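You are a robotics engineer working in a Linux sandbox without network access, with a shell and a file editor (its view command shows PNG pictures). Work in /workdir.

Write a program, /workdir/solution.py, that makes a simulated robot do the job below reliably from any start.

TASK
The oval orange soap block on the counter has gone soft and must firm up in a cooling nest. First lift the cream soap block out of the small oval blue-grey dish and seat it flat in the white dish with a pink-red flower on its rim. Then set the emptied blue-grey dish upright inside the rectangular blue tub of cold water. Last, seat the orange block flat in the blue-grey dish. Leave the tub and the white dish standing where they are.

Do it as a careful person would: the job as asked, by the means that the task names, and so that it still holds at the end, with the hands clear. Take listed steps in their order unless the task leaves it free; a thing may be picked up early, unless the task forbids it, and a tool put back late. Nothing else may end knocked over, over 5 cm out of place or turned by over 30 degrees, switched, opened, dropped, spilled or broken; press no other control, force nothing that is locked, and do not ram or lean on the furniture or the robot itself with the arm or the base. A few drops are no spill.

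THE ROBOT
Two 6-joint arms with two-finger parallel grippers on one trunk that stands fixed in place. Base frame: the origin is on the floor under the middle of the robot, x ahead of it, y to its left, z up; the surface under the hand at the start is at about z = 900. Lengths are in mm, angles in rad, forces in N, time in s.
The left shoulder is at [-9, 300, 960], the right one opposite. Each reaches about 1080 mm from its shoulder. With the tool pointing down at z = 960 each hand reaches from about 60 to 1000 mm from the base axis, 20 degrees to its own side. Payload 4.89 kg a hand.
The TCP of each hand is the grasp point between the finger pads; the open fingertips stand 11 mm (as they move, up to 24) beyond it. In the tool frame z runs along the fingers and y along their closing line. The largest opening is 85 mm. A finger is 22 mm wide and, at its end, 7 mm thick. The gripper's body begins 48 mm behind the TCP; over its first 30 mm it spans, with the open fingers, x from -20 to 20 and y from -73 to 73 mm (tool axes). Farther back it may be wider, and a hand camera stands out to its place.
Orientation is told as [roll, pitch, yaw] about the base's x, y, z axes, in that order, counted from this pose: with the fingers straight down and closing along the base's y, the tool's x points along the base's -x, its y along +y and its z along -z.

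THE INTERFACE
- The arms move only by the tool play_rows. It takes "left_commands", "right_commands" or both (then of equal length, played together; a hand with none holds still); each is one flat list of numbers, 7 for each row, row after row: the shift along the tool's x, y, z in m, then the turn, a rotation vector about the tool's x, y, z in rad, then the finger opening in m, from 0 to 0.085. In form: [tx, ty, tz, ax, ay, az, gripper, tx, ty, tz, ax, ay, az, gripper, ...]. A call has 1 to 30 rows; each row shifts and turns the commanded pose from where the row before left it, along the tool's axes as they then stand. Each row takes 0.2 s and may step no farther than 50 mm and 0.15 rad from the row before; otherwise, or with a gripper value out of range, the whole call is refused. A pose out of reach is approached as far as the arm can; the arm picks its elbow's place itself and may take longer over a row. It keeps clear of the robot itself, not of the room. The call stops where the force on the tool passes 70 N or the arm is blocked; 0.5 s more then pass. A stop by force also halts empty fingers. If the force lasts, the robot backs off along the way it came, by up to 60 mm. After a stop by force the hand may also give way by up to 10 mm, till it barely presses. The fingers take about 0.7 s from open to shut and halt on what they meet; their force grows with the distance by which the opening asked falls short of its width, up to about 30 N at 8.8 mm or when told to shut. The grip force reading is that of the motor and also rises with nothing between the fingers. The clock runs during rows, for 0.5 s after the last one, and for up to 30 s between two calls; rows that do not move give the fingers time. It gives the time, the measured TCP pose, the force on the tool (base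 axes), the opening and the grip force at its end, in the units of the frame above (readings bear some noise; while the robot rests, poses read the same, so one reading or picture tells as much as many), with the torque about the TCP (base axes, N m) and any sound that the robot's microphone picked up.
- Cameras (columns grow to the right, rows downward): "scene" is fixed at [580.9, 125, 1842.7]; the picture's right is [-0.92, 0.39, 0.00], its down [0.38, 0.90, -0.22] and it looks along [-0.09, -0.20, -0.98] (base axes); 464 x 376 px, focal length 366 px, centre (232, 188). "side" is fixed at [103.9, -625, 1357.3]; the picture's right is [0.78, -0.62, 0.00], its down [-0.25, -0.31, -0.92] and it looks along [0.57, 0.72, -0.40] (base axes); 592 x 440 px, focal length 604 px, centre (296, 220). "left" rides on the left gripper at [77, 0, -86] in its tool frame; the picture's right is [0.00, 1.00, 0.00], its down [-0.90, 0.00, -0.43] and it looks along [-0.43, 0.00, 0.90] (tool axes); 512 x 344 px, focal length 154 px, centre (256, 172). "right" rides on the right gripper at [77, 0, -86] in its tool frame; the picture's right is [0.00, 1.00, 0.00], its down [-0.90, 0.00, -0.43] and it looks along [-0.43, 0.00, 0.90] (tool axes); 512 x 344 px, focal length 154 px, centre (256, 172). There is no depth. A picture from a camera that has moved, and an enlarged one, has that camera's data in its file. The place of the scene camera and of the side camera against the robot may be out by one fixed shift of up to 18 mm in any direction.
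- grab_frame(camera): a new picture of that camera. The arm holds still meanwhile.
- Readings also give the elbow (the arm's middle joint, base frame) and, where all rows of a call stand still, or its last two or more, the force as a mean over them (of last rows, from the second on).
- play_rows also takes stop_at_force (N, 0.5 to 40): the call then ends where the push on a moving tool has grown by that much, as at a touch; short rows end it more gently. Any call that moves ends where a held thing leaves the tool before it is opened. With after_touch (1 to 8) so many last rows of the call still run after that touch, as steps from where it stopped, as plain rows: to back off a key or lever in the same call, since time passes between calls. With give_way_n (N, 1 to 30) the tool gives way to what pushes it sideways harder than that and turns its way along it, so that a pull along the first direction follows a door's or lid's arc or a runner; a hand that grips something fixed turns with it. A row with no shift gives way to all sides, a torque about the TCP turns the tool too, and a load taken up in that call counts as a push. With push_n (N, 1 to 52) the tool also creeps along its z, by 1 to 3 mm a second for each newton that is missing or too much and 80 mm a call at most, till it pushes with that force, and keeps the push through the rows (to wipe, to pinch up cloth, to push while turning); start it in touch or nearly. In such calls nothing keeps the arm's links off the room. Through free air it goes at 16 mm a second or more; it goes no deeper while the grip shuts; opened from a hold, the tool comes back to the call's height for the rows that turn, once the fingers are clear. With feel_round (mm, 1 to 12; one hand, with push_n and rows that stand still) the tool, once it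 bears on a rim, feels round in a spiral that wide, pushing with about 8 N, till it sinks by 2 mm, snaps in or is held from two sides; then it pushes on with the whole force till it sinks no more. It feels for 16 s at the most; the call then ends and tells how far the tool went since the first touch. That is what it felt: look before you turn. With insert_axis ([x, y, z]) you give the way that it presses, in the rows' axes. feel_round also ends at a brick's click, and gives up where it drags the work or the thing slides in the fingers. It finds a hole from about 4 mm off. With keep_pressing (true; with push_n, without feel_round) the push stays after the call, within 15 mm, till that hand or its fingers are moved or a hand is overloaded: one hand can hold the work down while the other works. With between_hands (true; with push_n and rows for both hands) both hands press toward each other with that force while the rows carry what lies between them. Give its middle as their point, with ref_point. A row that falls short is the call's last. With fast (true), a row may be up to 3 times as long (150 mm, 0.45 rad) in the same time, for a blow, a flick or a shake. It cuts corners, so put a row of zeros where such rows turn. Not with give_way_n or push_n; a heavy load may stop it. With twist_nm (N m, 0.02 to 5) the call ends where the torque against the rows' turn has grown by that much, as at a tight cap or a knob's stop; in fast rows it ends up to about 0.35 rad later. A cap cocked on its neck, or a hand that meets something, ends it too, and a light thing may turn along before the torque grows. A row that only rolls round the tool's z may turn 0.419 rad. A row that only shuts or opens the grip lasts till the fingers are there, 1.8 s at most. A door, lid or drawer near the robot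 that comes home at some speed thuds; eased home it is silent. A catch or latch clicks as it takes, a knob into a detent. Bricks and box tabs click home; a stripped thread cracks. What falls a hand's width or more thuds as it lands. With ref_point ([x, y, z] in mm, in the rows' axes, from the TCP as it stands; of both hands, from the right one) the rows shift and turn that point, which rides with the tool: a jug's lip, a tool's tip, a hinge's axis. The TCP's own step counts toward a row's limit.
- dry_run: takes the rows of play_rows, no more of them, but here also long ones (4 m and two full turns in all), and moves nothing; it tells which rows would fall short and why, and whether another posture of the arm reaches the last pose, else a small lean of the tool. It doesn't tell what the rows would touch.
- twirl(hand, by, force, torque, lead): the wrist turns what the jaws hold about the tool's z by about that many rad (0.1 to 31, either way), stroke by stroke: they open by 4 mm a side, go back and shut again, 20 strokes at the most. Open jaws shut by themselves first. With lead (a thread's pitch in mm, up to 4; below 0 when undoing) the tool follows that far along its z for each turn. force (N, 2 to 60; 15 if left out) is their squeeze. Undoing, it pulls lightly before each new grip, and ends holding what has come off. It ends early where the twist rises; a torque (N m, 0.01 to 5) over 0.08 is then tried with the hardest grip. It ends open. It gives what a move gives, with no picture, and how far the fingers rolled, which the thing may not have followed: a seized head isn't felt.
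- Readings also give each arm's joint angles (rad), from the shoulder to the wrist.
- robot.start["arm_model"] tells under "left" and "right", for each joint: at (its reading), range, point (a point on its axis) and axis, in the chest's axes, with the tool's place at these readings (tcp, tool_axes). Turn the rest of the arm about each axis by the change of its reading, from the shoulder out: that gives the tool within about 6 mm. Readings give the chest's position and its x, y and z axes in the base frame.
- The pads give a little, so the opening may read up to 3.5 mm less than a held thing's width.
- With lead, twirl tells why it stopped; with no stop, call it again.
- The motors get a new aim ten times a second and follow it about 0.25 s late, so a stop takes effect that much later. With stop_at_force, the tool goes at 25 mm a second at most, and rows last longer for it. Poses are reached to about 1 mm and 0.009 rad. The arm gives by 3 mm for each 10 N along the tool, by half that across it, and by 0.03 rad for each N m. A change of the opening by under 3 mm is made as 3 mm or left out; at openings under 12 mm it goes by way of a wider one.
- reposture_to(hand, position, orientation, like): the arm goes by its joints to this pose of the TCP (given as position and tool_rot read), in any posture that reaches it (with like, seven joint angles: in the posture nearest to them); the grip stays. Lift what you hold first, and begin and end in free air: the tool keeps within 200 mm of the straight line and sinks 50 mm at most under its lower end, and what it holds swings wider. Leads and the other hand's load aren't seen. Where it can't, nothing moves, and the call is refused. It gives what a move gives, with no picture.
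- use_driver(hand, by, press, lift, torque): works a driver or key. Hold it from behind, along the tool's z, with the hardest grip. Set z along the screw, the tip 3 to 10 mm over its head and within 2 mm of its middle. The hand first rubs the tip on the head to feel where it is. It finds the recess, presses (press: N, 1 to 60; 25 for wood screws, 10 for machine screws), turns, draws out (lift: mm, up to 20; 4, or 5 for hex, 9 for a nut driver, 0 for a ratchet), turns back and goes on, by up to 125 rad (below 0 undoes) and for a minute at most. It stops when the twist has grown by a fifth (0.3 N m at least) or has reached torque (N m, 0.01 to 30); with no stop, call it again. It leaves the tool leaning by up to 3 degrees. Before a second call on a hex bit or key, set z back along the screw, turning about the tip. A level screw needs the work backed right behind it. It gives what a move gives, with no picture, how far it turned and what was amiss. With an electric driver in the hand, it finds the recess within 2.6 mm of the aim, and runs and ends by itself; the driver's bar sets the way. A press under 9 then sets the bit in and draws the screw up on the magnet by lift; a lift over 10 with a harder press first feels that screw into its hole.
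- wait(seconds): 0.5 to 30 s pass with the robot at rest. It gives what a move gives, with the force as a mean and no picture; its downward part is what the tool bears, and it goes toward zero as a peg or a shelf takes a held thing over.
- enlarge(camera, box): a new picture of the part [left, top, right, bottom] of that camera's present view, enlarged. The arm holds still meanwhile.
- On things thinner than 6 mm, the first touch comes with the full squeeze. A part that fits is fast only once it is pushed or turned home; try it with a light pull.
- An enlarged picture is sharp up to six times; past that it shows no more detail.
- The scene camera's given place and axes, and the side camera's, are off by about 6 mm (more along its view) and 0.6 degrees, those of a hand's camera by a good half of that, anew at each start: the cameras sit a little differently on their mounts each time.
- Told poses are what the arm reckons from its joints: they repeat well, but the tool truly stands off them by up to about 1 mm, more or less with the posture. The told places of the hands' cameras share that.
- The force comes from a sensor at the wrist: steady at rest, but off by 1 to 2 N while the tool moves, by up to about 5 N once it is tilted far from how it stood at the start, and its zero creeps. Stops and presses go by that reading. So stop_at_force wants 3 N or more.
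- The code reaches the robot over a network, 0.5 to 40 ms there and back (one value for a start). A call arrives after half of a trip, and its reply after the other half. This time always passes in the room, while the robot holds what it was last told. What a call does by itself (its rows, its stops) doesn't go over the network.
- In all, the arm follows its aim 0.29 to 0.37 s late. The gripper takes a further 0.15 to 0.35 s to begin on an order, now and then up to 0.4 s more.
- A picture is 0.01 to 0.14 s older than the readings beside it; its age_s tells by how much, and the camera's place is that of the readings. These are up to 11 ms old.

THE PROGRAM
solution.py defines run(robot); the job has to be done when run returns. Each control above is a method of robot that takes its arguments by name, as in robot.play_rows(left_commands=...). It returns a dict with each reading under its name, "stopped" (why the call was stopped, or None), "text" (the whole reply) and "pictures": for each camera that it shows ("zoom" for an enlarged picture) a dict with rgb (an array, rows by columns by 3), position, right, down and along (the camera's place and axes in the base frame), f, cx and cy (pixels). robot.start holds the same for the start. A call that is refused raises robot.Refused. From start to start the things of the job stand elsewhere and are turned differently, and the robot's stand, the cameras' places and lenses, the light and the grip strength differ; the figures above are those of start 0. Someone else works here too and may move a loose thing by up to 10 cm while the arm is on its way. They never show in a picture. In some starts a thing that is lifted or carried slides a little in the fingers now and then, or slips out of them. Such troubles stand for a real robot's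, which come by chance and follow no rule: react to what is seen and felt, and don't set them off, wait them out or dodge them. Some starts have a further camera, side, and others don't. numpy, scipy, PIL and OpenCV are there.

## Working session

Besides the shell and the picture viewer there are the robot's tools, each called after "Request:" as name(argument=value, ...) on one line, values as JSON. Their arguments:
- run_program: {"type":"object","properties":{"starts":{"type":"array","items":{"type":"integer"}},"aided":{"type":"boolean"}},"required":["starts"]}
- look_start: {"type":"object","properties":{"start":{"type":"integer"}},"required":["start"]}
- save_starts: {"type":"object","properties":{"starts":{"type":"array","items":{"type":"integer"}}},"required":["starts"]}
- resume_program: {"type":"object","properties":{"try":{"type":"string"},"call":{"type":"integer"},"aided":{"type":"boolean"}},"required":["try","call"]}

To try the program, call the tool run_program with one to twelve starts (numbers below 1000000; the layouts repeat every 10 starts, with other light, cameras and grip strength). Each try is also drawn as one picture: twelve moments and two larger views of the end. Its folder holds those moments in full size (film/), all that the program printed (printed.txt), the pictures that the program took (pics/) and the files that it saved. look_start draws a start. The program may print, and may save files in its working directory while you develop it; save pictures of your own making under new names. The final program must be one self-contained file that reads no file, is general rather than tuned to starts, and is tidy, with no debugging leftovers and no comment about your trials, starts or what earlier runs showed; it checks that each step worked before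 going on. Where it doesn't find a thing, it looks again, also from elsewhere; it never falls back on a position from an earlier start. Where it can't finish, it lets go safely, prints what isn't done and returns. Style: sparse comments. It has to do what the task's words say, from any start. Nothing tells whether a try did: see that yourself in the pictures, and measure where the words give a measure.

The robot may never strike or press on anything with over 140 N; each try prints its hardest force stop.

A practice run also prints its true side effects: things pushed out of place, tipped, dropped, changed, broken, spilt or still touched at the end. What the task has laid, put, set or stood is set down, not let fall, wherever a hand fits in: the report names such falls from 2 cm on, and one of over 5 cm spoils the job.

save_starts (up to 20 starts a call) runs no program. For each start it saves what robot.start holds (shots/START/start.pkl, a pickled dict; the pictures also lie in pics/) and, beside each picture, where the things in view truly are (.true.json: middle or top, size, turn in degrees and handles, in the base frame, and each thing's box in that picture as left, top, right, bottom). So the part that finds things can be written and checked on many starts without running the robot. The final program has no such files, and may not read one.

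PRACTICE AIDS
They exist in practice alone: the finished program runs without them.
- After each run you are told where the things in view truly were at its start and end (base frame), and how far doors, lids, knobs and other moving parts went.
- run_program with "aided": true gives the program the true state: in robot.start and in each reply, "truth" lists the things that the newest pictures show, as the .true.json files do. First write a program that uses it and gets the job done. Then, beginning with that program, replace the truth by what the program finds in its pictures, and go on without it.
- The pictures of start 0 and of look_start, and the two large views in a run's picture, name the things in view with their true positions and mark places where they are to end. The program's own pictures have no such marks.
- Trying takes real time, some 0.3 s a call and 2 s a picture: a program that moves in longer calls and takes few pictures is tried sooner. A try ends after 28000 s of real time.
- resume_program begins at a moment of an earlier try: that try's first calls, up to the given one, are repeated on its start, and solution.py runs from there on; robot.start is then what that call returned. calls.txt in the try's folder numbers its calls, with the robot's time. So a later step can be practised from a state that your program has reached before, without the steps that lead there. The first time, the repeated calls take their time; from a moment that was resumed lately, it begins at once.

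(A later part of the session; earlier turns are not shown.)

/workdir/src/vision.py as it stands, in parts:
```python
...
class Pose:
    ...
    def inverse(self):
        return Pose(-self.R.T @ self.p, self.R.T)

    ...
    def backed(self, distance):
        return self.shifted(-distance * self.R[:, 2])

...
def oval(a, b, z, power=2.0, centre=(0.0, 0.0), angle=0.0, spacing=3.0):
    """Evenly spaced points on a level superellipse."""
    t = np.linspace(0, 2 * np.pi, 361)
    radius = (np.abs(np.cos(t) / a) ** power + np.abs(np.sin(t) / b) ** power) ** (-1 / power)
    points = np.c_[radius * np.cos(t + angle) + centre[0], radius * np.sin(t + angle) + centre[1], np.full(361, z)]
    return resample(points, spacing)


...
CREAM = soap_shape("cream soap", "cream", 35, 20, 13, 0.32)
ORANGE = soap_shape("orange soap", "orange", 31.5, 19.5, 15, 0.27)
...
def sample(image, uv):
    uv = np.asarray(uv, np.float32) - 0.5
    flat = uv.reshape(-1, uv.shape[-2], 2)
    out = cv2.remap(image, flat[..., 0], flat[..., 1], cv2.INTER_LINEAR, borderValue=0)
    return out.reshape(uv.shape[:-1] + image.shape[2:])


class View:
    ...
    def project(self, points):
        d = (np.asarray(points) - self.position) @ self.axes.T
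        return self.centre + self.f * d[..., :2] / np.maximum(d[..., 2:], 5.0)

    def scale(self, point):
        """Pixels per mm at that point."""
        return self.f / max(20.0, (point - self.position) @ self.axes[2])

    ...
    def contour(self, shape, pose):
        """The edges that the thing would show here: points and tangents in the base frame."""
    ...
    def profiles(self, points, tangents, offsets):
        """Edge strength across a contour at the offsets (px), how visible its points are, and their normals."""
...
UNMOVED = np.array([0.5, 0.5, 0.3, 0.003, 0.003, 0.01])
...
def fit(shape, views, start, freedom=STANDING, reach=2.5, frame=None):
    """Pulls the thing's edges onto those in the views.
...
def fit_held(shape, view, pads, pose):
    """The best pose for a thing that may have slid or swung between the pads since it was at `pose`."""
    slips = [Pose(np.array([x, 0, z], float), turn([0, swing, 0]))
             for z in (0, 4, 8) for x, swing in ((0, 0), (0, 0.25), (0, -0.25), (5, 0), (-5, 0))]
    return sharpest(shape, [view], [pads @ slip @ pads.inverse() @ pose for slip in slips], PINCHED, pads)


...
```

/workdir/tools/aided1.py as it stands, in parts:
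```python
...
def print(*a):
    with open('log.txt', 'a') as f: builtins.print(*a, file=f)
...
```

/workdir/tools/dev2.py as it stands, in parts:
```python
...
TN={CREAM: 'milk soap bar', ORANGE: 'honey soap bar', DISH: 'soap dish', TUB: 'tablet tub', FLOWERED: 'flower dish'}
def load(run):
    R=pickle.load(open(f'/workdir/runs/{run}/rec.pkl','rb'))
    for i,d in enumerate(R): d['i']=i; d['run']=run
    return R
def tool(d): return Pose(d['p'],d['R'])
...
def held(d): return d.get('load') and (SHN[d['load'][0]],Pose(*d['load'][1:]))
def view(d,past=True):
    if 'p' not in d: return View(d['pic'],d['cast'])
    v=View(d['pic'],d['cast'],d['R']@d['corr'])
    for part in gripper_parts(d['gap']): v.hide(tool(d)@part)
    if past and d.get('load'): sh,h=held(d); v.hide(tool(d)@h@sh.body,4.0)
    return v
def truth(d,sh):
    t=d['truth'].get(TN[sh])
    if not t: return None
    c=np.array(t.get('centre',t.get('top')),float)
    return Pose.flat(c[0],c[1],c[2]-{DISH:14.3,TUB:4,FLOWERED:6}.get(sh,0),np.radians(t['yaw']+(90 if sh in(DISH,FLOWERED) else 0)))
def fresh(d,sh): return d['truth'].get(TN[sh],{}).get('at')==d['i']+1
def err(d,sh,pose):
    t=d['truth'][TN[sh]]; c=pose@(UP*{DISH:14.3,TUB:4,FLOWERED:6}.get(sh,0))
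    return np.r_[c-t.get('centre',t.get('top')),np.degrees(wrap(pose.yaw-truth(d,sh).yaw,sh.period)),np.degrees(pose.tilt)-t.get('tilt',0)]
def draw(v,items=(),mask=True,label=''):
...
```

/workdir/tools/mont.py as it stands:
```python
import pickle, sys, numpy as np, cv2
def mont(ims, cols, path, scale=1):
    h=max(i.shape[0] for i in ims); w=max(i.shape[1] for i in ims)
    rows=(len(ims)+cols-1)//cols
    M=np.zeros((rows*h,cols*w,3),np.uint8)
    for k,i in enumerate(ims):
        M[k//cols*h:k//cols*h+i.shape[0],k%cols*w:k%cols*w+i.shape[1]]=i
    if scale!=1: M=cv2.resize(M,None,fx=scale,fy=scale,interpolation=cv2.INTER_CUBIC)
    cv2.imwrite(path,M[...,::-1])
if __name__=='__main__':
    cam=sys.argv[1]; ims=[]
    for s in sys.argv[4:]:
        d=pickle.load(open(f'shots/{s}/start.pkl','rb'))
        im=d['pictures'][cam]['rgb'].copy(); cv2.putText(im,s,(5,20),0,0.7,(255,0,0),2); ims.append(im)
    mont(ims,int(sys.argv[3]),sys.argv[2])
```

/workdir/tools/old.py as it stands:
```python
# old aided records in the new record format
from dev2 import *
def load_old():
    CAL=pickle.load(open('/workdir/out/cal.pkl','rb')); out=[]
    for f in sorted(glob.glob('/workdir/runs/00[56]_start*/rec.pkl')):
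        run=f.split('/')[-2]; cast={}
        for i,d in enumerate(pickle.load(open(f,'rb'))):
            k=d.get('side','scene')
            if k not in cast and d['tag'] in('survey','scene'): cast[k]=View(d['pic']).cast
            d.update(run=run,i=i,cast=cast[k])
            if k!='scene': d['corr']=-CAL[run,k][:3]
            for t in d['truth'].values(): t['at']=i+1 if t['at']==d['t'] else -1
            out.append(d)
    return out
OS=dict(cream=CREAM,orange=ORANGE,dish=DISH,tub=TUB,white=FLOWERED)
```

View /workdir/out/a.png

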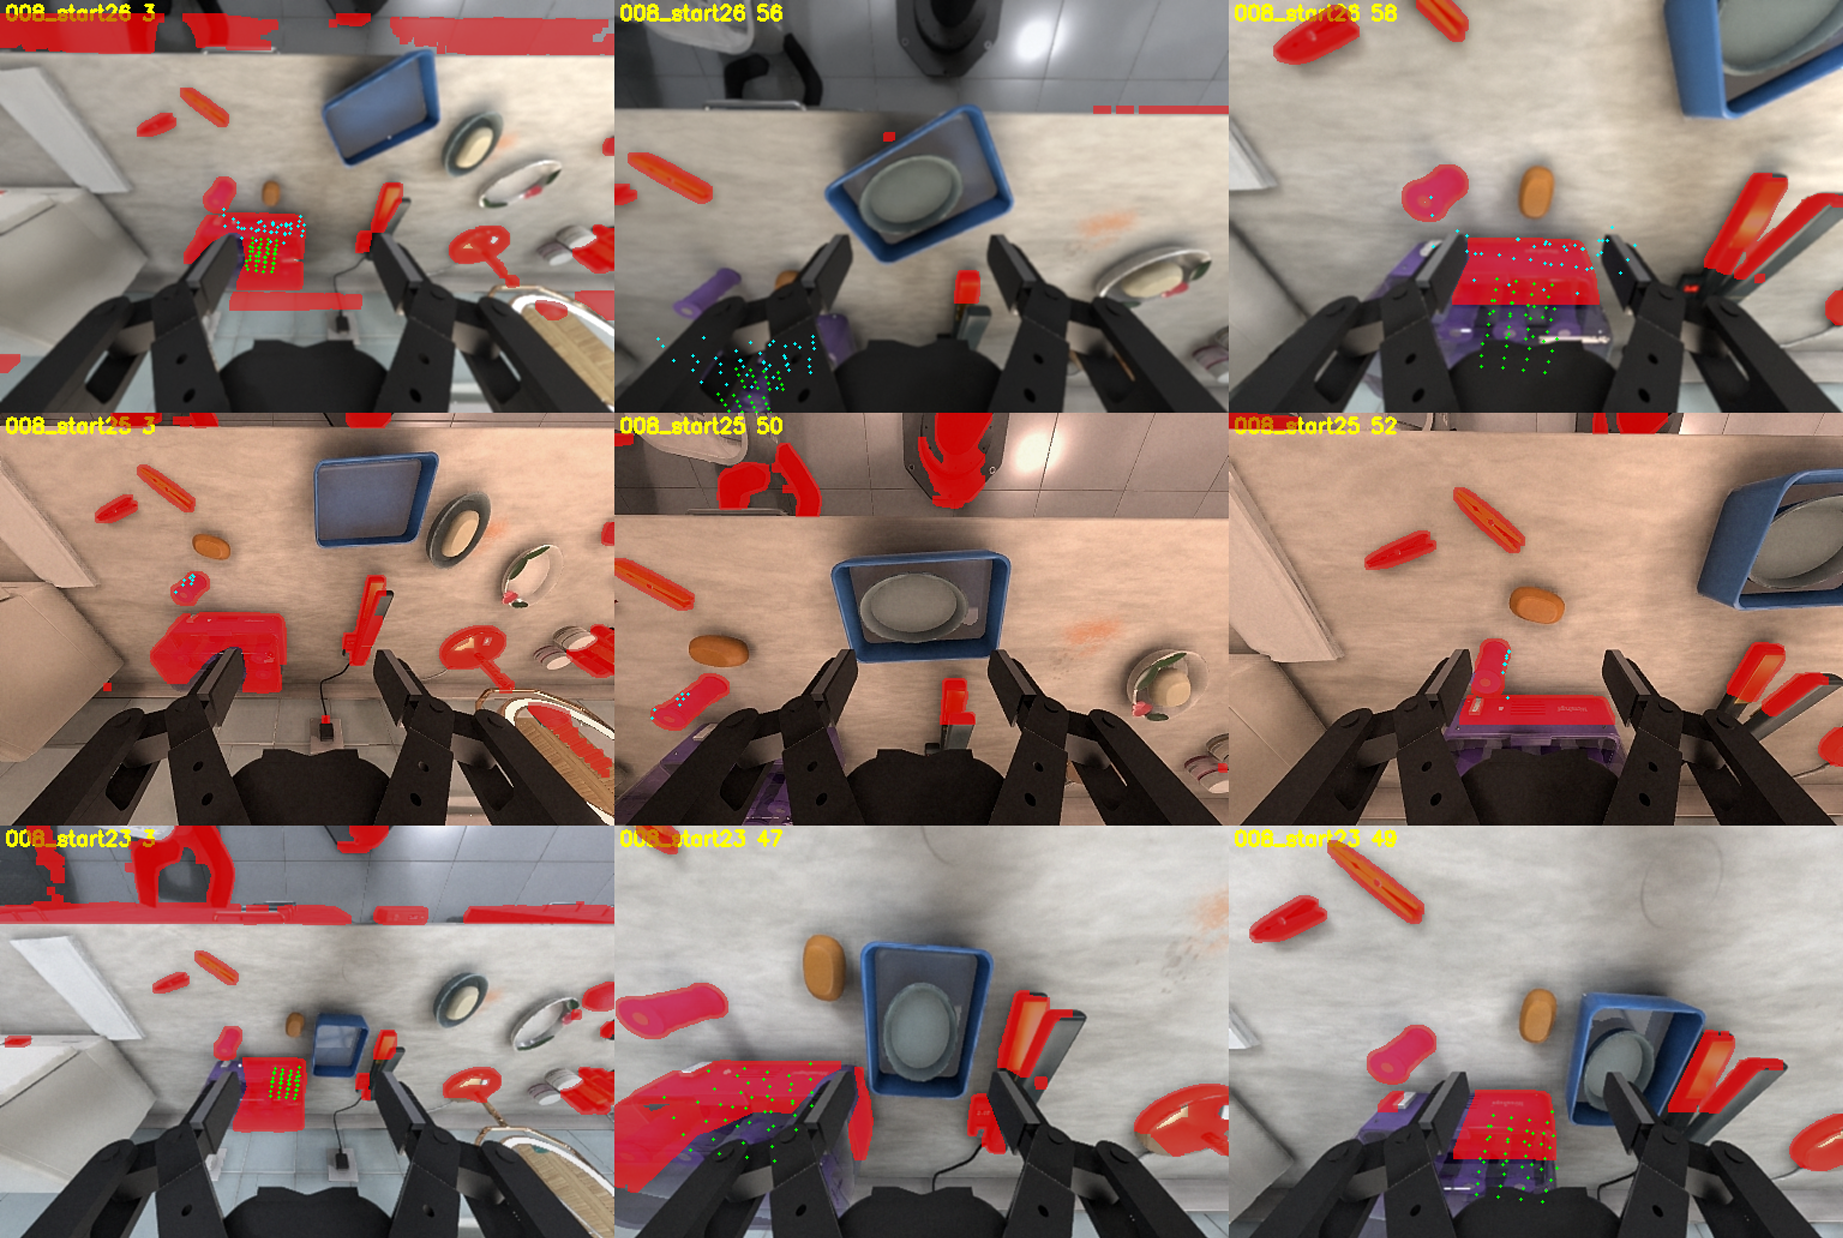

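```bash
cd /workdir/tools && sed -n '/#52 plan/,$p' ../runs/008_start25/log.txt | cut -c1-200 | head -30; cat > u5.py <<'EOF'
from dev2 import *
R=load('008_start25'); ims=[]
for d in R[53:64]:
    if 'check_load' in d['tag']:
        sh,h=held(d); v=view(d,False); P=tool(d)@h; r=fit_held(sh,v,tool(d).backed(-17),P); here=fit(sh,[v],P,UNMOVED,1.5)
        print(d['i'],d['truth'][TN[sh]],err(d,sh,P).round(1),err(d,sh,r.pose).round(1),'%.2f %.2f'%(here.edge,r.edge))
        ims.append(draw(v,[(sh,P,(255,0,0)),(sh,r.pose,(0,255,0))],label=str(d['i'])))
    elif 'verify' in d['tag']: ims.append(draw(view(d),label=str(d['i'])))
mont(ims[:6],3,'/workdir/out/a.png',1.2)
EOF
python u5.py
```

```text
 110.9   #52 plan (orange blue-grey) -> (22.1 G3 0.0) [20, 0, 20, 0, 32, 2, 32, 10, 20, 0, 20, 0, 0, 10, 0, 2]
 116.0    #53 still_there (orange) -> True  known ERR [-0.1 -0.9  0. ] y-0.4 tt0
 118.6    #54 still_there (orange) -> True  known ERR [-0.1 -0.9  0. ] y-0.4 tt0
 120.7   #54 pick (orange G3) -> True gap 63.2 [ 504.7 -404.2  922.1][-0.  -0.  -0.3]
 123.0    #55 check_load () -> True gap 63.2 [506.5 -405.3 996.1 y74.8 t10.1]ERR [ 1.5 -1.3 -2.9] y-0.2 tt0
 127.4     #56 check_load () -> True gap 63.2 [436.4 -150.1 1000.8 y93.6 t0.3]ERR [ 1.4 -0.1 -3.2] y-0.4 tt10
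 127.4     #57 still_there (blue-grey) -> True  known ERR [-1.8 -0.4  0.3] y-0.6 tt0
 130.0     #58 check_load () -> True gap 63.2 [437.2 -151.4 963.4 y93.7 t0.2]ERR [ 2.2 -0.4 -3.6] y-0.3 tt10
 130.0     #59 still_there (blue-grey) -> True  known ERR [-1.8 -0.4  0.3] y-0.6 tt0
 134.0     STOP stopped in row 8 (right hand): the force right [436.3, -149.7, 944.0] [-0.4, -0.2, 2.0]
 134.0    #59 lower (blue-grey) -> True gap 63.2 [ 436.3 -149.7  944. ][-0.   0.2  0. ]
 134.0   #59 place (blue-grey G3) -> True gap 63.2 [ 436.3 -149.7  944. ][-0.   0.2  0. ]
 139.3     #60 match (blue-grey) -> [439.1 -151.8 904.0 y91.2 t0.0] s0.32 e0.41 c0.78 v1.00 ERR [ 0.1 -1.8  0.3] y-2.8 tt0
 139.3     #61 match (orange) -> [432.8 -149.5 935.0 y90.2 t0.0] s0.66 e0.70 c0.94 v1.00 ERR [-0.2 -0.5  0. ] y-0.8 tt0
 139.3   #61 verify (orange blue-grey) -> True gap 85.1 [ 437.5 -150.9 1030. ][-0.  0.  0.]
 139.3  #61 transfer (orange blue-grey) -> None gap 85.1 [ 437.5 -150.9 1030. ][-0.  0.  0.]
 140.6    #62 match (blue-grey) -> [439.1 -151.5 904.0 y91.1 t0.0] s0.35 e0.44 c0.80 v1.00 ERR [ 0.1 -1.5  0.3] y-2.9 tt0
 140.6    #63 match (orange) -> [432.7 -149.5 935.0 y90.2 t0.0] s0.65 e0.70 c0.94 v1.00 ERR [-0.3 -0.5  0. ] y-0.8 tt0
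 140.6  #63 verify (orange blue-grey) -> True gap 85.1 [ 437.5 -150.9 1030. ][-0.  0.  0.]
 141.9    #64 match (blue) -> [437.8 -140.7 900.0 y93.0 t0.0] s0.63 e0.67 c0.95 v0.94 ERR [-0.2 -0.7  0. ] y-0.0 tt0
 141.9    #65 match (blue-grey) -> [439.0 -151.6 904.0 y91.3 t0.0] s0.33 e0.42 c0.78 v1.00 ERR [ 0.  -1.6  0.3] y-2.7 tt0
 141.9  #65 verify (blue-grey blue) -> True gap 85.1 [ 437.5 -150.9 1030. ][-0.  0.  0.]
 147.1    #66 match (flowered) -> [562.7 208.9 900.0 y29.2 t0.0] s0.26 e0.50 c0.52 v1.00 ERR [-0.3 -1.1  0. ] y0.2 tt0
 147.1    #67 match (cream) -> [562.2 209.7 919.0 y29.0 t0.0] s0.57 e0.58 c0.98 v1.00 ERR [ 0.2 -0.3  0. ] y-1.0 tt0
 147.1  #67 verify (cream flowered) -> True gap 85.1 [ 563.3  210.4 1029. ][0. 0. 0.]
 150.8  END cpu 16
55 {'name': 'honey soap bar', 'centre': [505.0, -404.0, 999.0], 'size': [64.0, 39.0, 30.0], 'yaw': -105.0, 'tilt': 0, 'foot_top_z': [984.0, 1014.0], 'at': 56} [-0.4  0.3  0.4 -0.4  0.1] [ 1.5 -1.3 -2.9 -0.2 10.1] 0.59 0.67
56 {'name': 'honey soap bar', 'centre': [435.0, -150.0, 1004.0], 'size': [64.0, 39.0, 30.0], 'yaw': -86.0, 'tilt': 10, 'foot_top_z': [986.0, 1023.0], 'at': 57} [ 1.4 -0.1 -3.2 -0.4 -9.7] [ 0.8  0.  -3.5 -0.1 -9.2] 0.59 0.60
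58 {'name': 'honey soap bar', 'centre': [435.0, -151.0, 967.0], 'size': [64.0, 39.0, 30.0], 'yaw': -86.0, 'tilt': 10, 'foot_top_z': [948.0, 985.0], 'at': 59} [ 2.2 -0.4 -3.6 -0.3 -9.8] [ 1.7 -0.3 -3.  -0.1 -9.5] 0.65 0.64
```

View /workdir/out/a.png

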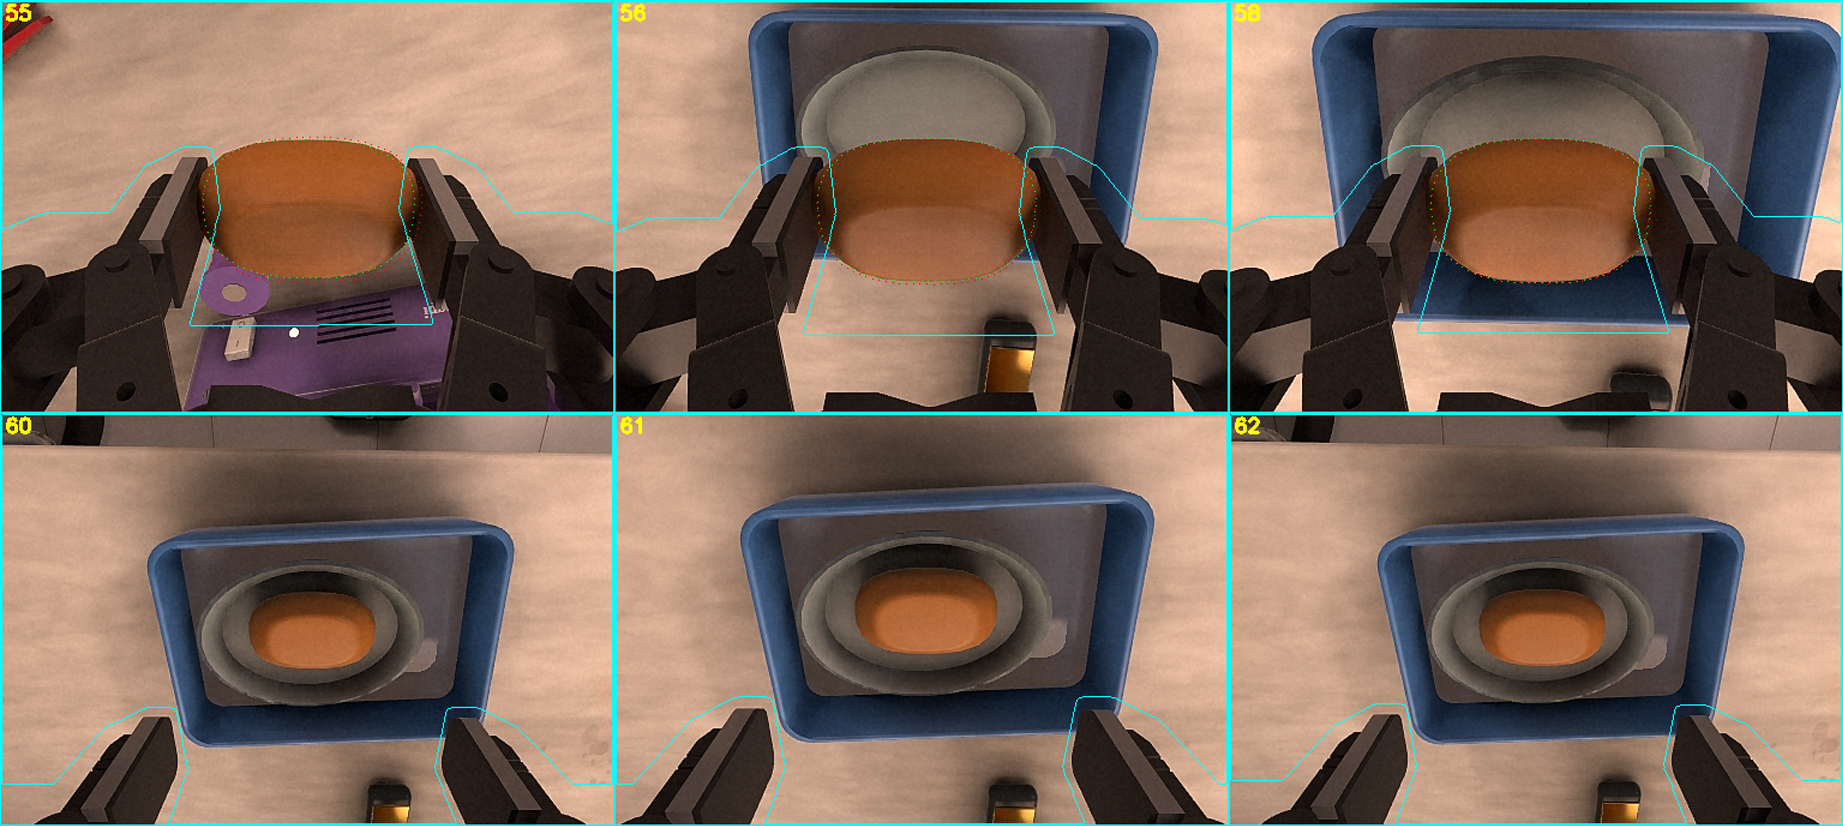

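```bash
cd /workdir/tools && cat u3.py; cat > u6.py <<'EOF'
from dev2 import *
def gapc(v,sh,a,b):
    A,B=(v.project(v.contour(sh,p)[0]) for p in (a,b)); A=A[sample(v.visible,A)>.5]
    B=np.concatenate([B+(np.roll(B,-1,0)-B)*t for t in (0,.25,.5,.75)])
    return np.percentile(np.linalg.norm(A[:,None]-B[None],axis=2).min(1),90)/v.scale(a.p)
for f in sorted(glob.glob('/workdir/runs/*/rec.pkl')):
    run=f.split('/')[-2]
    if int(run[:3])<7: continue
    for d in load(run):
        if 'check_load' in d['tag'] and fresh(d,held(d)[0]):
            sh,h=held(d); v=view(d,False); P=tool(d)@h; r=fit_held(sh,v,tool(d).backed(-17),P); here=fit(sh,[v],P,UNMOVED,1.5)
            a,b=err(d,sh,P),err(d,sh,r.pose)
            if r.edge>1.04*here.edge or np.abs(a[:3]).max()>2.5 or abs(a[4])>4: print(run,d['i'],sh.name[:6],a.round(1),b.round(1),'%.2f %.2f ratio %.2f gap %.1f'%(here.edge,r.edge,r.edge/here.edge,gapc(v,sh,P,r.pose)))
EOF
python u6.py
```

```text
from old import *
import sol
cases=[]
for d in load_old():
    if d['tag']=='gripped': sh=OS[d['thing']]; h=tool(d).inverse()@truth(d,sh)
    if d['tag'] in('lifted','over') and (2.5<d['gap']<12 or 34<d['gap']<44): cases.append((d,sh,tool(d)@h))
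rng=np.random.default_rng(0); C=[]
for d,sh,pose in cases:
    v=view(d); pads=tool(d).backed(-17)
    for k in range(2):
        sl=Pose(np.array([rng.uniform(-3,3),0,rng.uniform(0,9)]),turn([rng.uniform(-.07,.07),rng.uniform(-.2,.2),0])) if k else Pose(np.zeros(3),np.eye(3))
        C.append((d,sh,v,pads,pads@sl.inverse()@pads.inverse()@pose,k))
def starts(pads,pose,zs=(0,4,8),xs=((0, 0), (0, 0.25), (0, -0.25), (5, 0), (-5, 0))):
    return [pads@Pose(np.array([x,0,z],float),turn([0,s,0]))@pads.inverse()@pose for z in zs for x,s in xs]
def sil(sh,v,pose):
    pts=pose@sh.body; uv=v.project(pts); h=cv2.convexHull(uv.astype(np.float32),returnPoints=False)[:,0]; h=np.r_[h,h[0]]
    P,T=with_tangents([resample(pts[h],2*v.scale(pose.p),uv[h])]); uv=v.project(P); al=v.project(P+.5*T)-uv; n=al[:,::-1]*[1,-1]/np.linalg.norm(al,axis=1,keepdims=True)
    n*=np.sign(((uv-uv.mean(0))*n).sum(1))[:,None]*2*v.scale(pose.p)
    c=v.colour(sh.patches[0][0]); vis=sample(v.visible,uv+n)*sample(v.visible,uv-n)
    return ((sample(c,uv-n)-sample(c,uv+n))*vis).sum()/(vis.sum()+1)
res={}
for d,sh,v,pads,pose,k in C:
    F=[fit(sh,[v],s,PINCHED,3.5,pads) for s in starts(pads,pose)]
    F2=[fit(sh,[v],f.pose,PINCHED,2,pads) for f in F]
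    for nm,G in(('1',F),('2',F2)):
        S=[sil(sh,v,f.pose) for f in G]
        for key,vals in(('score',[f.score for f in G]),('edge',[f.edge for f in G]),('edge*sil',[f.edge*s for f,s in zip(G,S)])):
            e=err(d,sh,G[np.argmax(vals)].pose); res.setdefault((sh.name[:6],nm+key),[]).append([np.hypot(*e[:2]),abs(e[2]),abs(e[3]),abs(e[4])])
for k,e in sorted(res.items()):
    e=np.array(e); print(k,len(e),'mean',e.mean(0).round(1),'p90',np.percentile(e,90,axis=0).round(1),'max',e.max(0).round(1))
007_start0 25 cream  [ 0.8  0.3  1.  -0.5 -2.7] [ 1.8  0.6 -2.  -0.8 -2. ] 0.48 0.54 ratio 1.12 gap 1.9
007_start0 27 cream  [ 1.  -0.3  0.9 -0.4 -2.7] [ 2.   0.4 -2.2 -0.7 -1.4] 0.46 0.50 ratio 1.08 gap 1.7
007_start0 48 blue-g [ 0.2 -0.8 11.6  0.1 -4.7] [ 1.3  0.3 -1.7  1.7 -0.9] 0.07 0.42 ratio 5.62 gap 16.5
007_start0 50 blue-g [ 0.4 -0.8 12.5  0.1 -5. ] [ 1.5  0.5 -0.8  1.8 -0.3] 0.07 0.42 ratio 6.12 gap 16.7
007_start0 52 blue-g [ -1.3   5.8  10.1   9.3 -14.6] [ 4.6 -1.2 -2.5 -1.1  0.6] 0.30 0.46 ratio 1.53 gap 10.8
007_start0 54 blue-g [ 2.6 -3.3  3.9  4.2 -7.6] [ 6.3 -1.  -1.9 -3.7 -0.1] 0.33 0.40 ratio 1.22 gap 4.9
007_start8 58 orange [ 1.6  0.4  2.5  0.5 -2.5] [ 2.2 -0.2 -1.8  0.1 -1.3] 0.40 0.57 ratio 1.43 gap 3.2
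007_start8 59 orange [ 1.3 -0.6  2.2 -0.  -4.9] [ 1.5 -0.7 -0.9  0.7 -1.6] 0.42 0.57 ratio 1.36 gap 2.9
007_start8 61 orange [ 1.  -0.3  0.2  0.4 -6.9] [ 1.4 -0.7 -0.3  0.8 -4. ] 0.58 0.58 ratio 1.00 gap 0.4
007_start8 63 orange [ 1.  -1.1 -0.7  0.3 -6.9] [ 1.3 -1.4 -0.9  0.5 -4.5] 0.58 0.58 ratio 1.00 gap 0.5
008_start21 21 cream  [1.4 0.2 0.2 0.2 0.1] [ 2.3 -0.5 -2.1  0.3  1.5] 0.46 0.50 ratio 1.09 gap 1.7
008_start21 24 cream  [0.7 0.7 0.  0.2 0. ] [ 1.6  1.3 -2.4 -0.4  1. ] 0.36 0.42 ratio 1.18 gap 1.7
008_start22 27 cream  [ 0.4 -0.7  0.   0.2  0.1] [ 1.6 -0.9 -7.7 -4.4  9.6] 0.33 0.38 ratio 1.16 gap 7.5
008_start22 28 cream  [ 2.5 -2.5 -6.6 -4.2 -6.7] [ 2.9 -1.6 -2.8 -0.2  0. ] 0.30 0.40 ratio 1.33 gap 5.0
008_start22 30 cream  [ 2.  -1.4 -3.6 -0.5 -0.9] [ 2.  -1.1 -3.8 -0.9  0.3] 0.42 0.42 ratio 1.01 gap 0.4
008_start23 22 cream  [ 0.6  1.   0.8 -0.2 -0.4] [ 0.9  0.1 -1.6 -0.1 -0.1] 0.48 0.50 ratio 1.04 gap 2.0
008_start23 39 blue-g [ 1.   0.7 -0.5 -0.4 -1.5] [ 1.  -0.3 -2.1  0.1  0.4] 0.34 0.36 ratio 1.07 gap 2.4
008_start23 41 blue-g [ 0.3  0.9 -0.8 -0.4 -0.7] [-0.4 -0.7 -1.7 -0.2  1.3] 0.37 0.40 ratio 1.07 gap 2.7
008_start24 25 cream  [ 0.5  0.3  0.7 -0.3  0. ] [ 1.1 -0.  -1.4 -0.4  1. ] 0.43 0.46 ratio 1.08 gap 1.5
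008_start24 43 blue-g [ 1.3 -0.4 -0.5  0.2 -0.9] [ 0.9  0.6 -3.2  0.5  1.2] 0.51 0.53 ratio 1.04 gap 1.8
008_start25 24 cream  [-0.4 -0.1 -0.   0.   0.4] [-0.  -0.4 -3.1 -0.   0.7] 0.38 0.44 ratio 1.15 gap 2.0
008_start25 27 cream  [ 0.3 -0.5 -2.6 -0.4 -0.8] [ 0.2 -0.4 -3.  -0.7 -0.1] 0.48 0.48 ratio 1.00 gap 0.4
008_start25 55 orange [-0.4  0.3  0.4 -0.4  0.1] [ 1.5 -1.3 -2.9 -0.2 10.1] 0.59 0.67 ratio 1.15 gap 1.8
008_start25 56 orange [ 1.4 -0.1 -3.2 -0.4 -9.7] [ 0.8  0.  -3.5 -0.1 -9.2] 0.59 0.60 ratio 1.01 gap 0.8
008_start25 58 orange [ 2.2 -0.4 -3.6 -0.3 -9.8] [ 1.7 -0.3 -3.  -0.1 -9.5] 0.65 0.64 ratio 0.99 gap 0.4
008_start26 23 cream  [-0.5  1.2  1.   0.1  0. ] [ 0.1  0.7 -1.6  0.1  0.8] 0.36 0.43 ratio 1.19 gap 1.9
```

```bash
cd /workdir/tools && cat > u7.py <<'EOF'
from old import *
from scipy.optimize import minimize
import dataclasses
cases={CREAM:[],ORANGE:[]}
for d in load_old():
    if d['tag']=='gripped': sh=OS[d['thing']]; h=tool(d).inverse()@truth(d,sh)
    if d['tag'] in('lifted','over') and 34<d['gap']<44:
        P=tool(d)@h
        if fresh(d,sh) and np.abs(err(d,sh,P)).max()<1.6: cases[sh].append((view(d),P,'hand'))
for f in sorted(glob.glob('/workdir/runs/*/rec.pkl')):
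    run=f.split('/')[-2]
    if int(run[:3])<7: continue
    for d in load(run)[:62]:
        if 'check_load' in d['tag'] and held(d)[0] in cases and fresh(d,held(d)[0]):
            sh,h=held(d); P=tool(d)@h
            if np.abs(err(d,sh,P)).max()<1.6: cases[sh].append((view(d,False),P,'hand'))
        for sh in cases:
            if d['zoom'] and 'p' in d and d['corr'].any() and d['tag'].endswith(':'+sh.name.split()[0]) and fresh(d,sh) and not d['load'] and 'find' not in d['tag']:
                cases[sh].append((view(d),truth(d,sh),'stand'))
def body(a,b,hh,taper,ex,power):
    H=np.sin(np.linspace(-1,1,13)*1.2)/np.sin(1.2); S=1-taper*np.abs(H)**ex
    return np.concatenate([oval(a*s,b*s,z*hh,power,spacing=2.0) for z,s in zip(H,S)])
def resid(sh,v,P):
    pts,tg=v.contour(sh,P); sc=v.scale(P.p); off=np.linspace(-2.5,2.5,41)*sc
    st,vis,n=v.profiles(pts,tg,off); uv=v.project(pts)
    w=st.max(1)**2*(vis>.99); r=(st**6@off)/((st**6).sum(1)+1e-9)/sc
    # image-plane shifts are free: they come from the calibration
    A=n*np.sqrt(w)[:,None]; y=r*np.sqrt(w); x=np.linalg.solve(A.T@A+2*np.eye(2),A.T@y)
    rr=r-n@x; out=np.sign(((uv-uv.mean(0))*n).sum(1))
    return (w*np.minimum(rr**2,1.5)).sum()/w.sum(), (w*rr*out).sum()/w.sum()
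for sh,x0 in ((CREAM,[35,20,13,.32,2,2.7]),(ORANGE,[31.5,19.5,15,.27,2,2.7])):
    C=cases[sh]; print(sh.name,len(C),sum(c[2]=='hand' for c in C))
    def f(x,show=False):
        s=dataclasses.replace(sh,body=body(x[0],x[1],x0[2],*x[2:])); R=np.array([resid(s,v,P) for v,P,_ in C]); k=np.array([c[2]=='hand' for c in C])
        if show: print('  ',np.round(x,2),'hand',R[k].mean(0).round(3),'stand',R[~k].mean(0).round(3))
        return R[k,0].mean()+R[~k,0].mean()
    x=np.delete(x0,2); f(x,True); step=np.array([1,1,.06,.5,.3])
    r=minimize(f,x,method='Nelder-Mead',options=dict(initial_simplex=np.r_[[x],x+np.diag(step)],maxfev=260)); f(r.x,True)
EOF
time python u7.py
```

```text
cream soap 66 32
   [35.   20.    0.32  2.    2.7 ] hand [ 0.284 -0.42 ] stand [ 0.132 -0.103]
   [34.57 20.02  0.37  2.2   2.62] hand [ 0.084 -0.094] stand [0.129 0.11 ]
orange soap 42 24
   [31.5  19.5   0.27  2.    2.7 ] hand [ 0.311 -0.421] stand [ 0.223 -0.32 ]
   [32.05 19.39  0.32  1.82  2.63] hand [0.114 0.04 ] stand [ 0.047 -0.057]
real	0m21.087s
user	0m19.701s
sys	0m1.188s
```

```bash
cd /workdir && python - <<'EOF'
import json,glob,numpy as np
for s in range(10):
    T={}
    for f in glob.glob(f'shots/{s}/pics/*.true.json'):
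        d=json.load(open(f)); 
        for t in (d if isinstance(d,list) else d.get('things',d.get('truth',[]))): T[t['name']]=t
    if s==0: print({k:(v.get('centre',v.get('top')),v.get('size')) for k,v in T.items()})
    print(s,*[(n[:6],[int(v) for v in T[n].get('centre',T[n].get('top'))[:2]],int(T[n]['yaw'])) for n in ('flower dish','soap dish','tablet tub','honey soap bar') if n in T])
EOF
```

```text
{'milk soap bar': ([580.0, 20.0, 929.0], [70.0, 40.0, 26.0]), 'flower dish': ([631.0, 224.0, 906.0], [55.0, 85.0]), 'soap dish': ([580.0, 20.0, 914.0], [82.0, 113.0, 29.0]), 'tablet tub': ([691.0, -216.0, 904.0], [152.0, 102.0]), 'honey soap bar': ([618.0, -327.0, 915.0], [64.0, 39.0, 30.0]), 'grey dish': ([580.0, 20.0, 916.0], [53.0, 77.0]), 'laundry tablet tub': ([691.0, -216.0, 925.0], [160.0, 110.0, 50.0]), 'clothes peg jaw': ([517.0, -448.0, 905.0], None), 'clothes peg': ([552.0, -549.0, 905.0], [72.0, 6.0, 10.0]), 'heated roller': ([802.0, -437.0, 973.0], [34.0, 32.0, 58.0]), 'straightener top arm': ([773.0, -90.0, 945.0], None), 'roller heater lid': ([828.0, -410.0, 1007.0], None)}
0 ('flower', [631, 224], 108) ('soap d', [580, 20], 90) ('tablet', [691, -216], 177) ('honey ', [618, -327], 4)
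1 ('flower', [451, 261], -29) ('soap d', [530, 120], 90) ('tablet', [511, -135], -175) ('honey ', [590, -262], 128)
2 ('flower', [581, 299], -151) ('soap d', [480, 70], 90) ('tablet', [451, -148], 10) ('honey ', [495, -298], -121)
3 ('flower', [641, 284], 91) ('soap d', [580, 70], 90) ('tablet', [698, -162], -3) ('honey ', [642, -260], -12)
4 ('flower', [638, 293], 113) ('soap d', [530, 20], 90) ('tablet', [490, -126], -91) ('honey ', [430, -347], -10)
5 ('flower', [563, 210], -61) ('soap d', [480, 20], 90) ('tablet', [438, -140], -87) ('honey ', [505, -403], -105)
6 ('flower', [614, 217], 39) ('soap d', [530, 70], 90) ('tablet', [477, -114], 119) ('honey ', [638, -308], 170)
7 ('flower', [625, 211], 47) ('soap d', [580, 70], 90) ('tablet', [500, -79], 99) ('honey ', [593, -218], -45)
8 ('flower', [438, 316], -82) ('soap d', [480, 120], 90) ('tablet', [441, -32], -56) ('honey ', [548, -221], 12)
9 ('flower', [682, 236], 43) ('soap d', [580, 70], 90) ('tablet', [526, -106], 34) ('honey ', [670, -330], -11)
```

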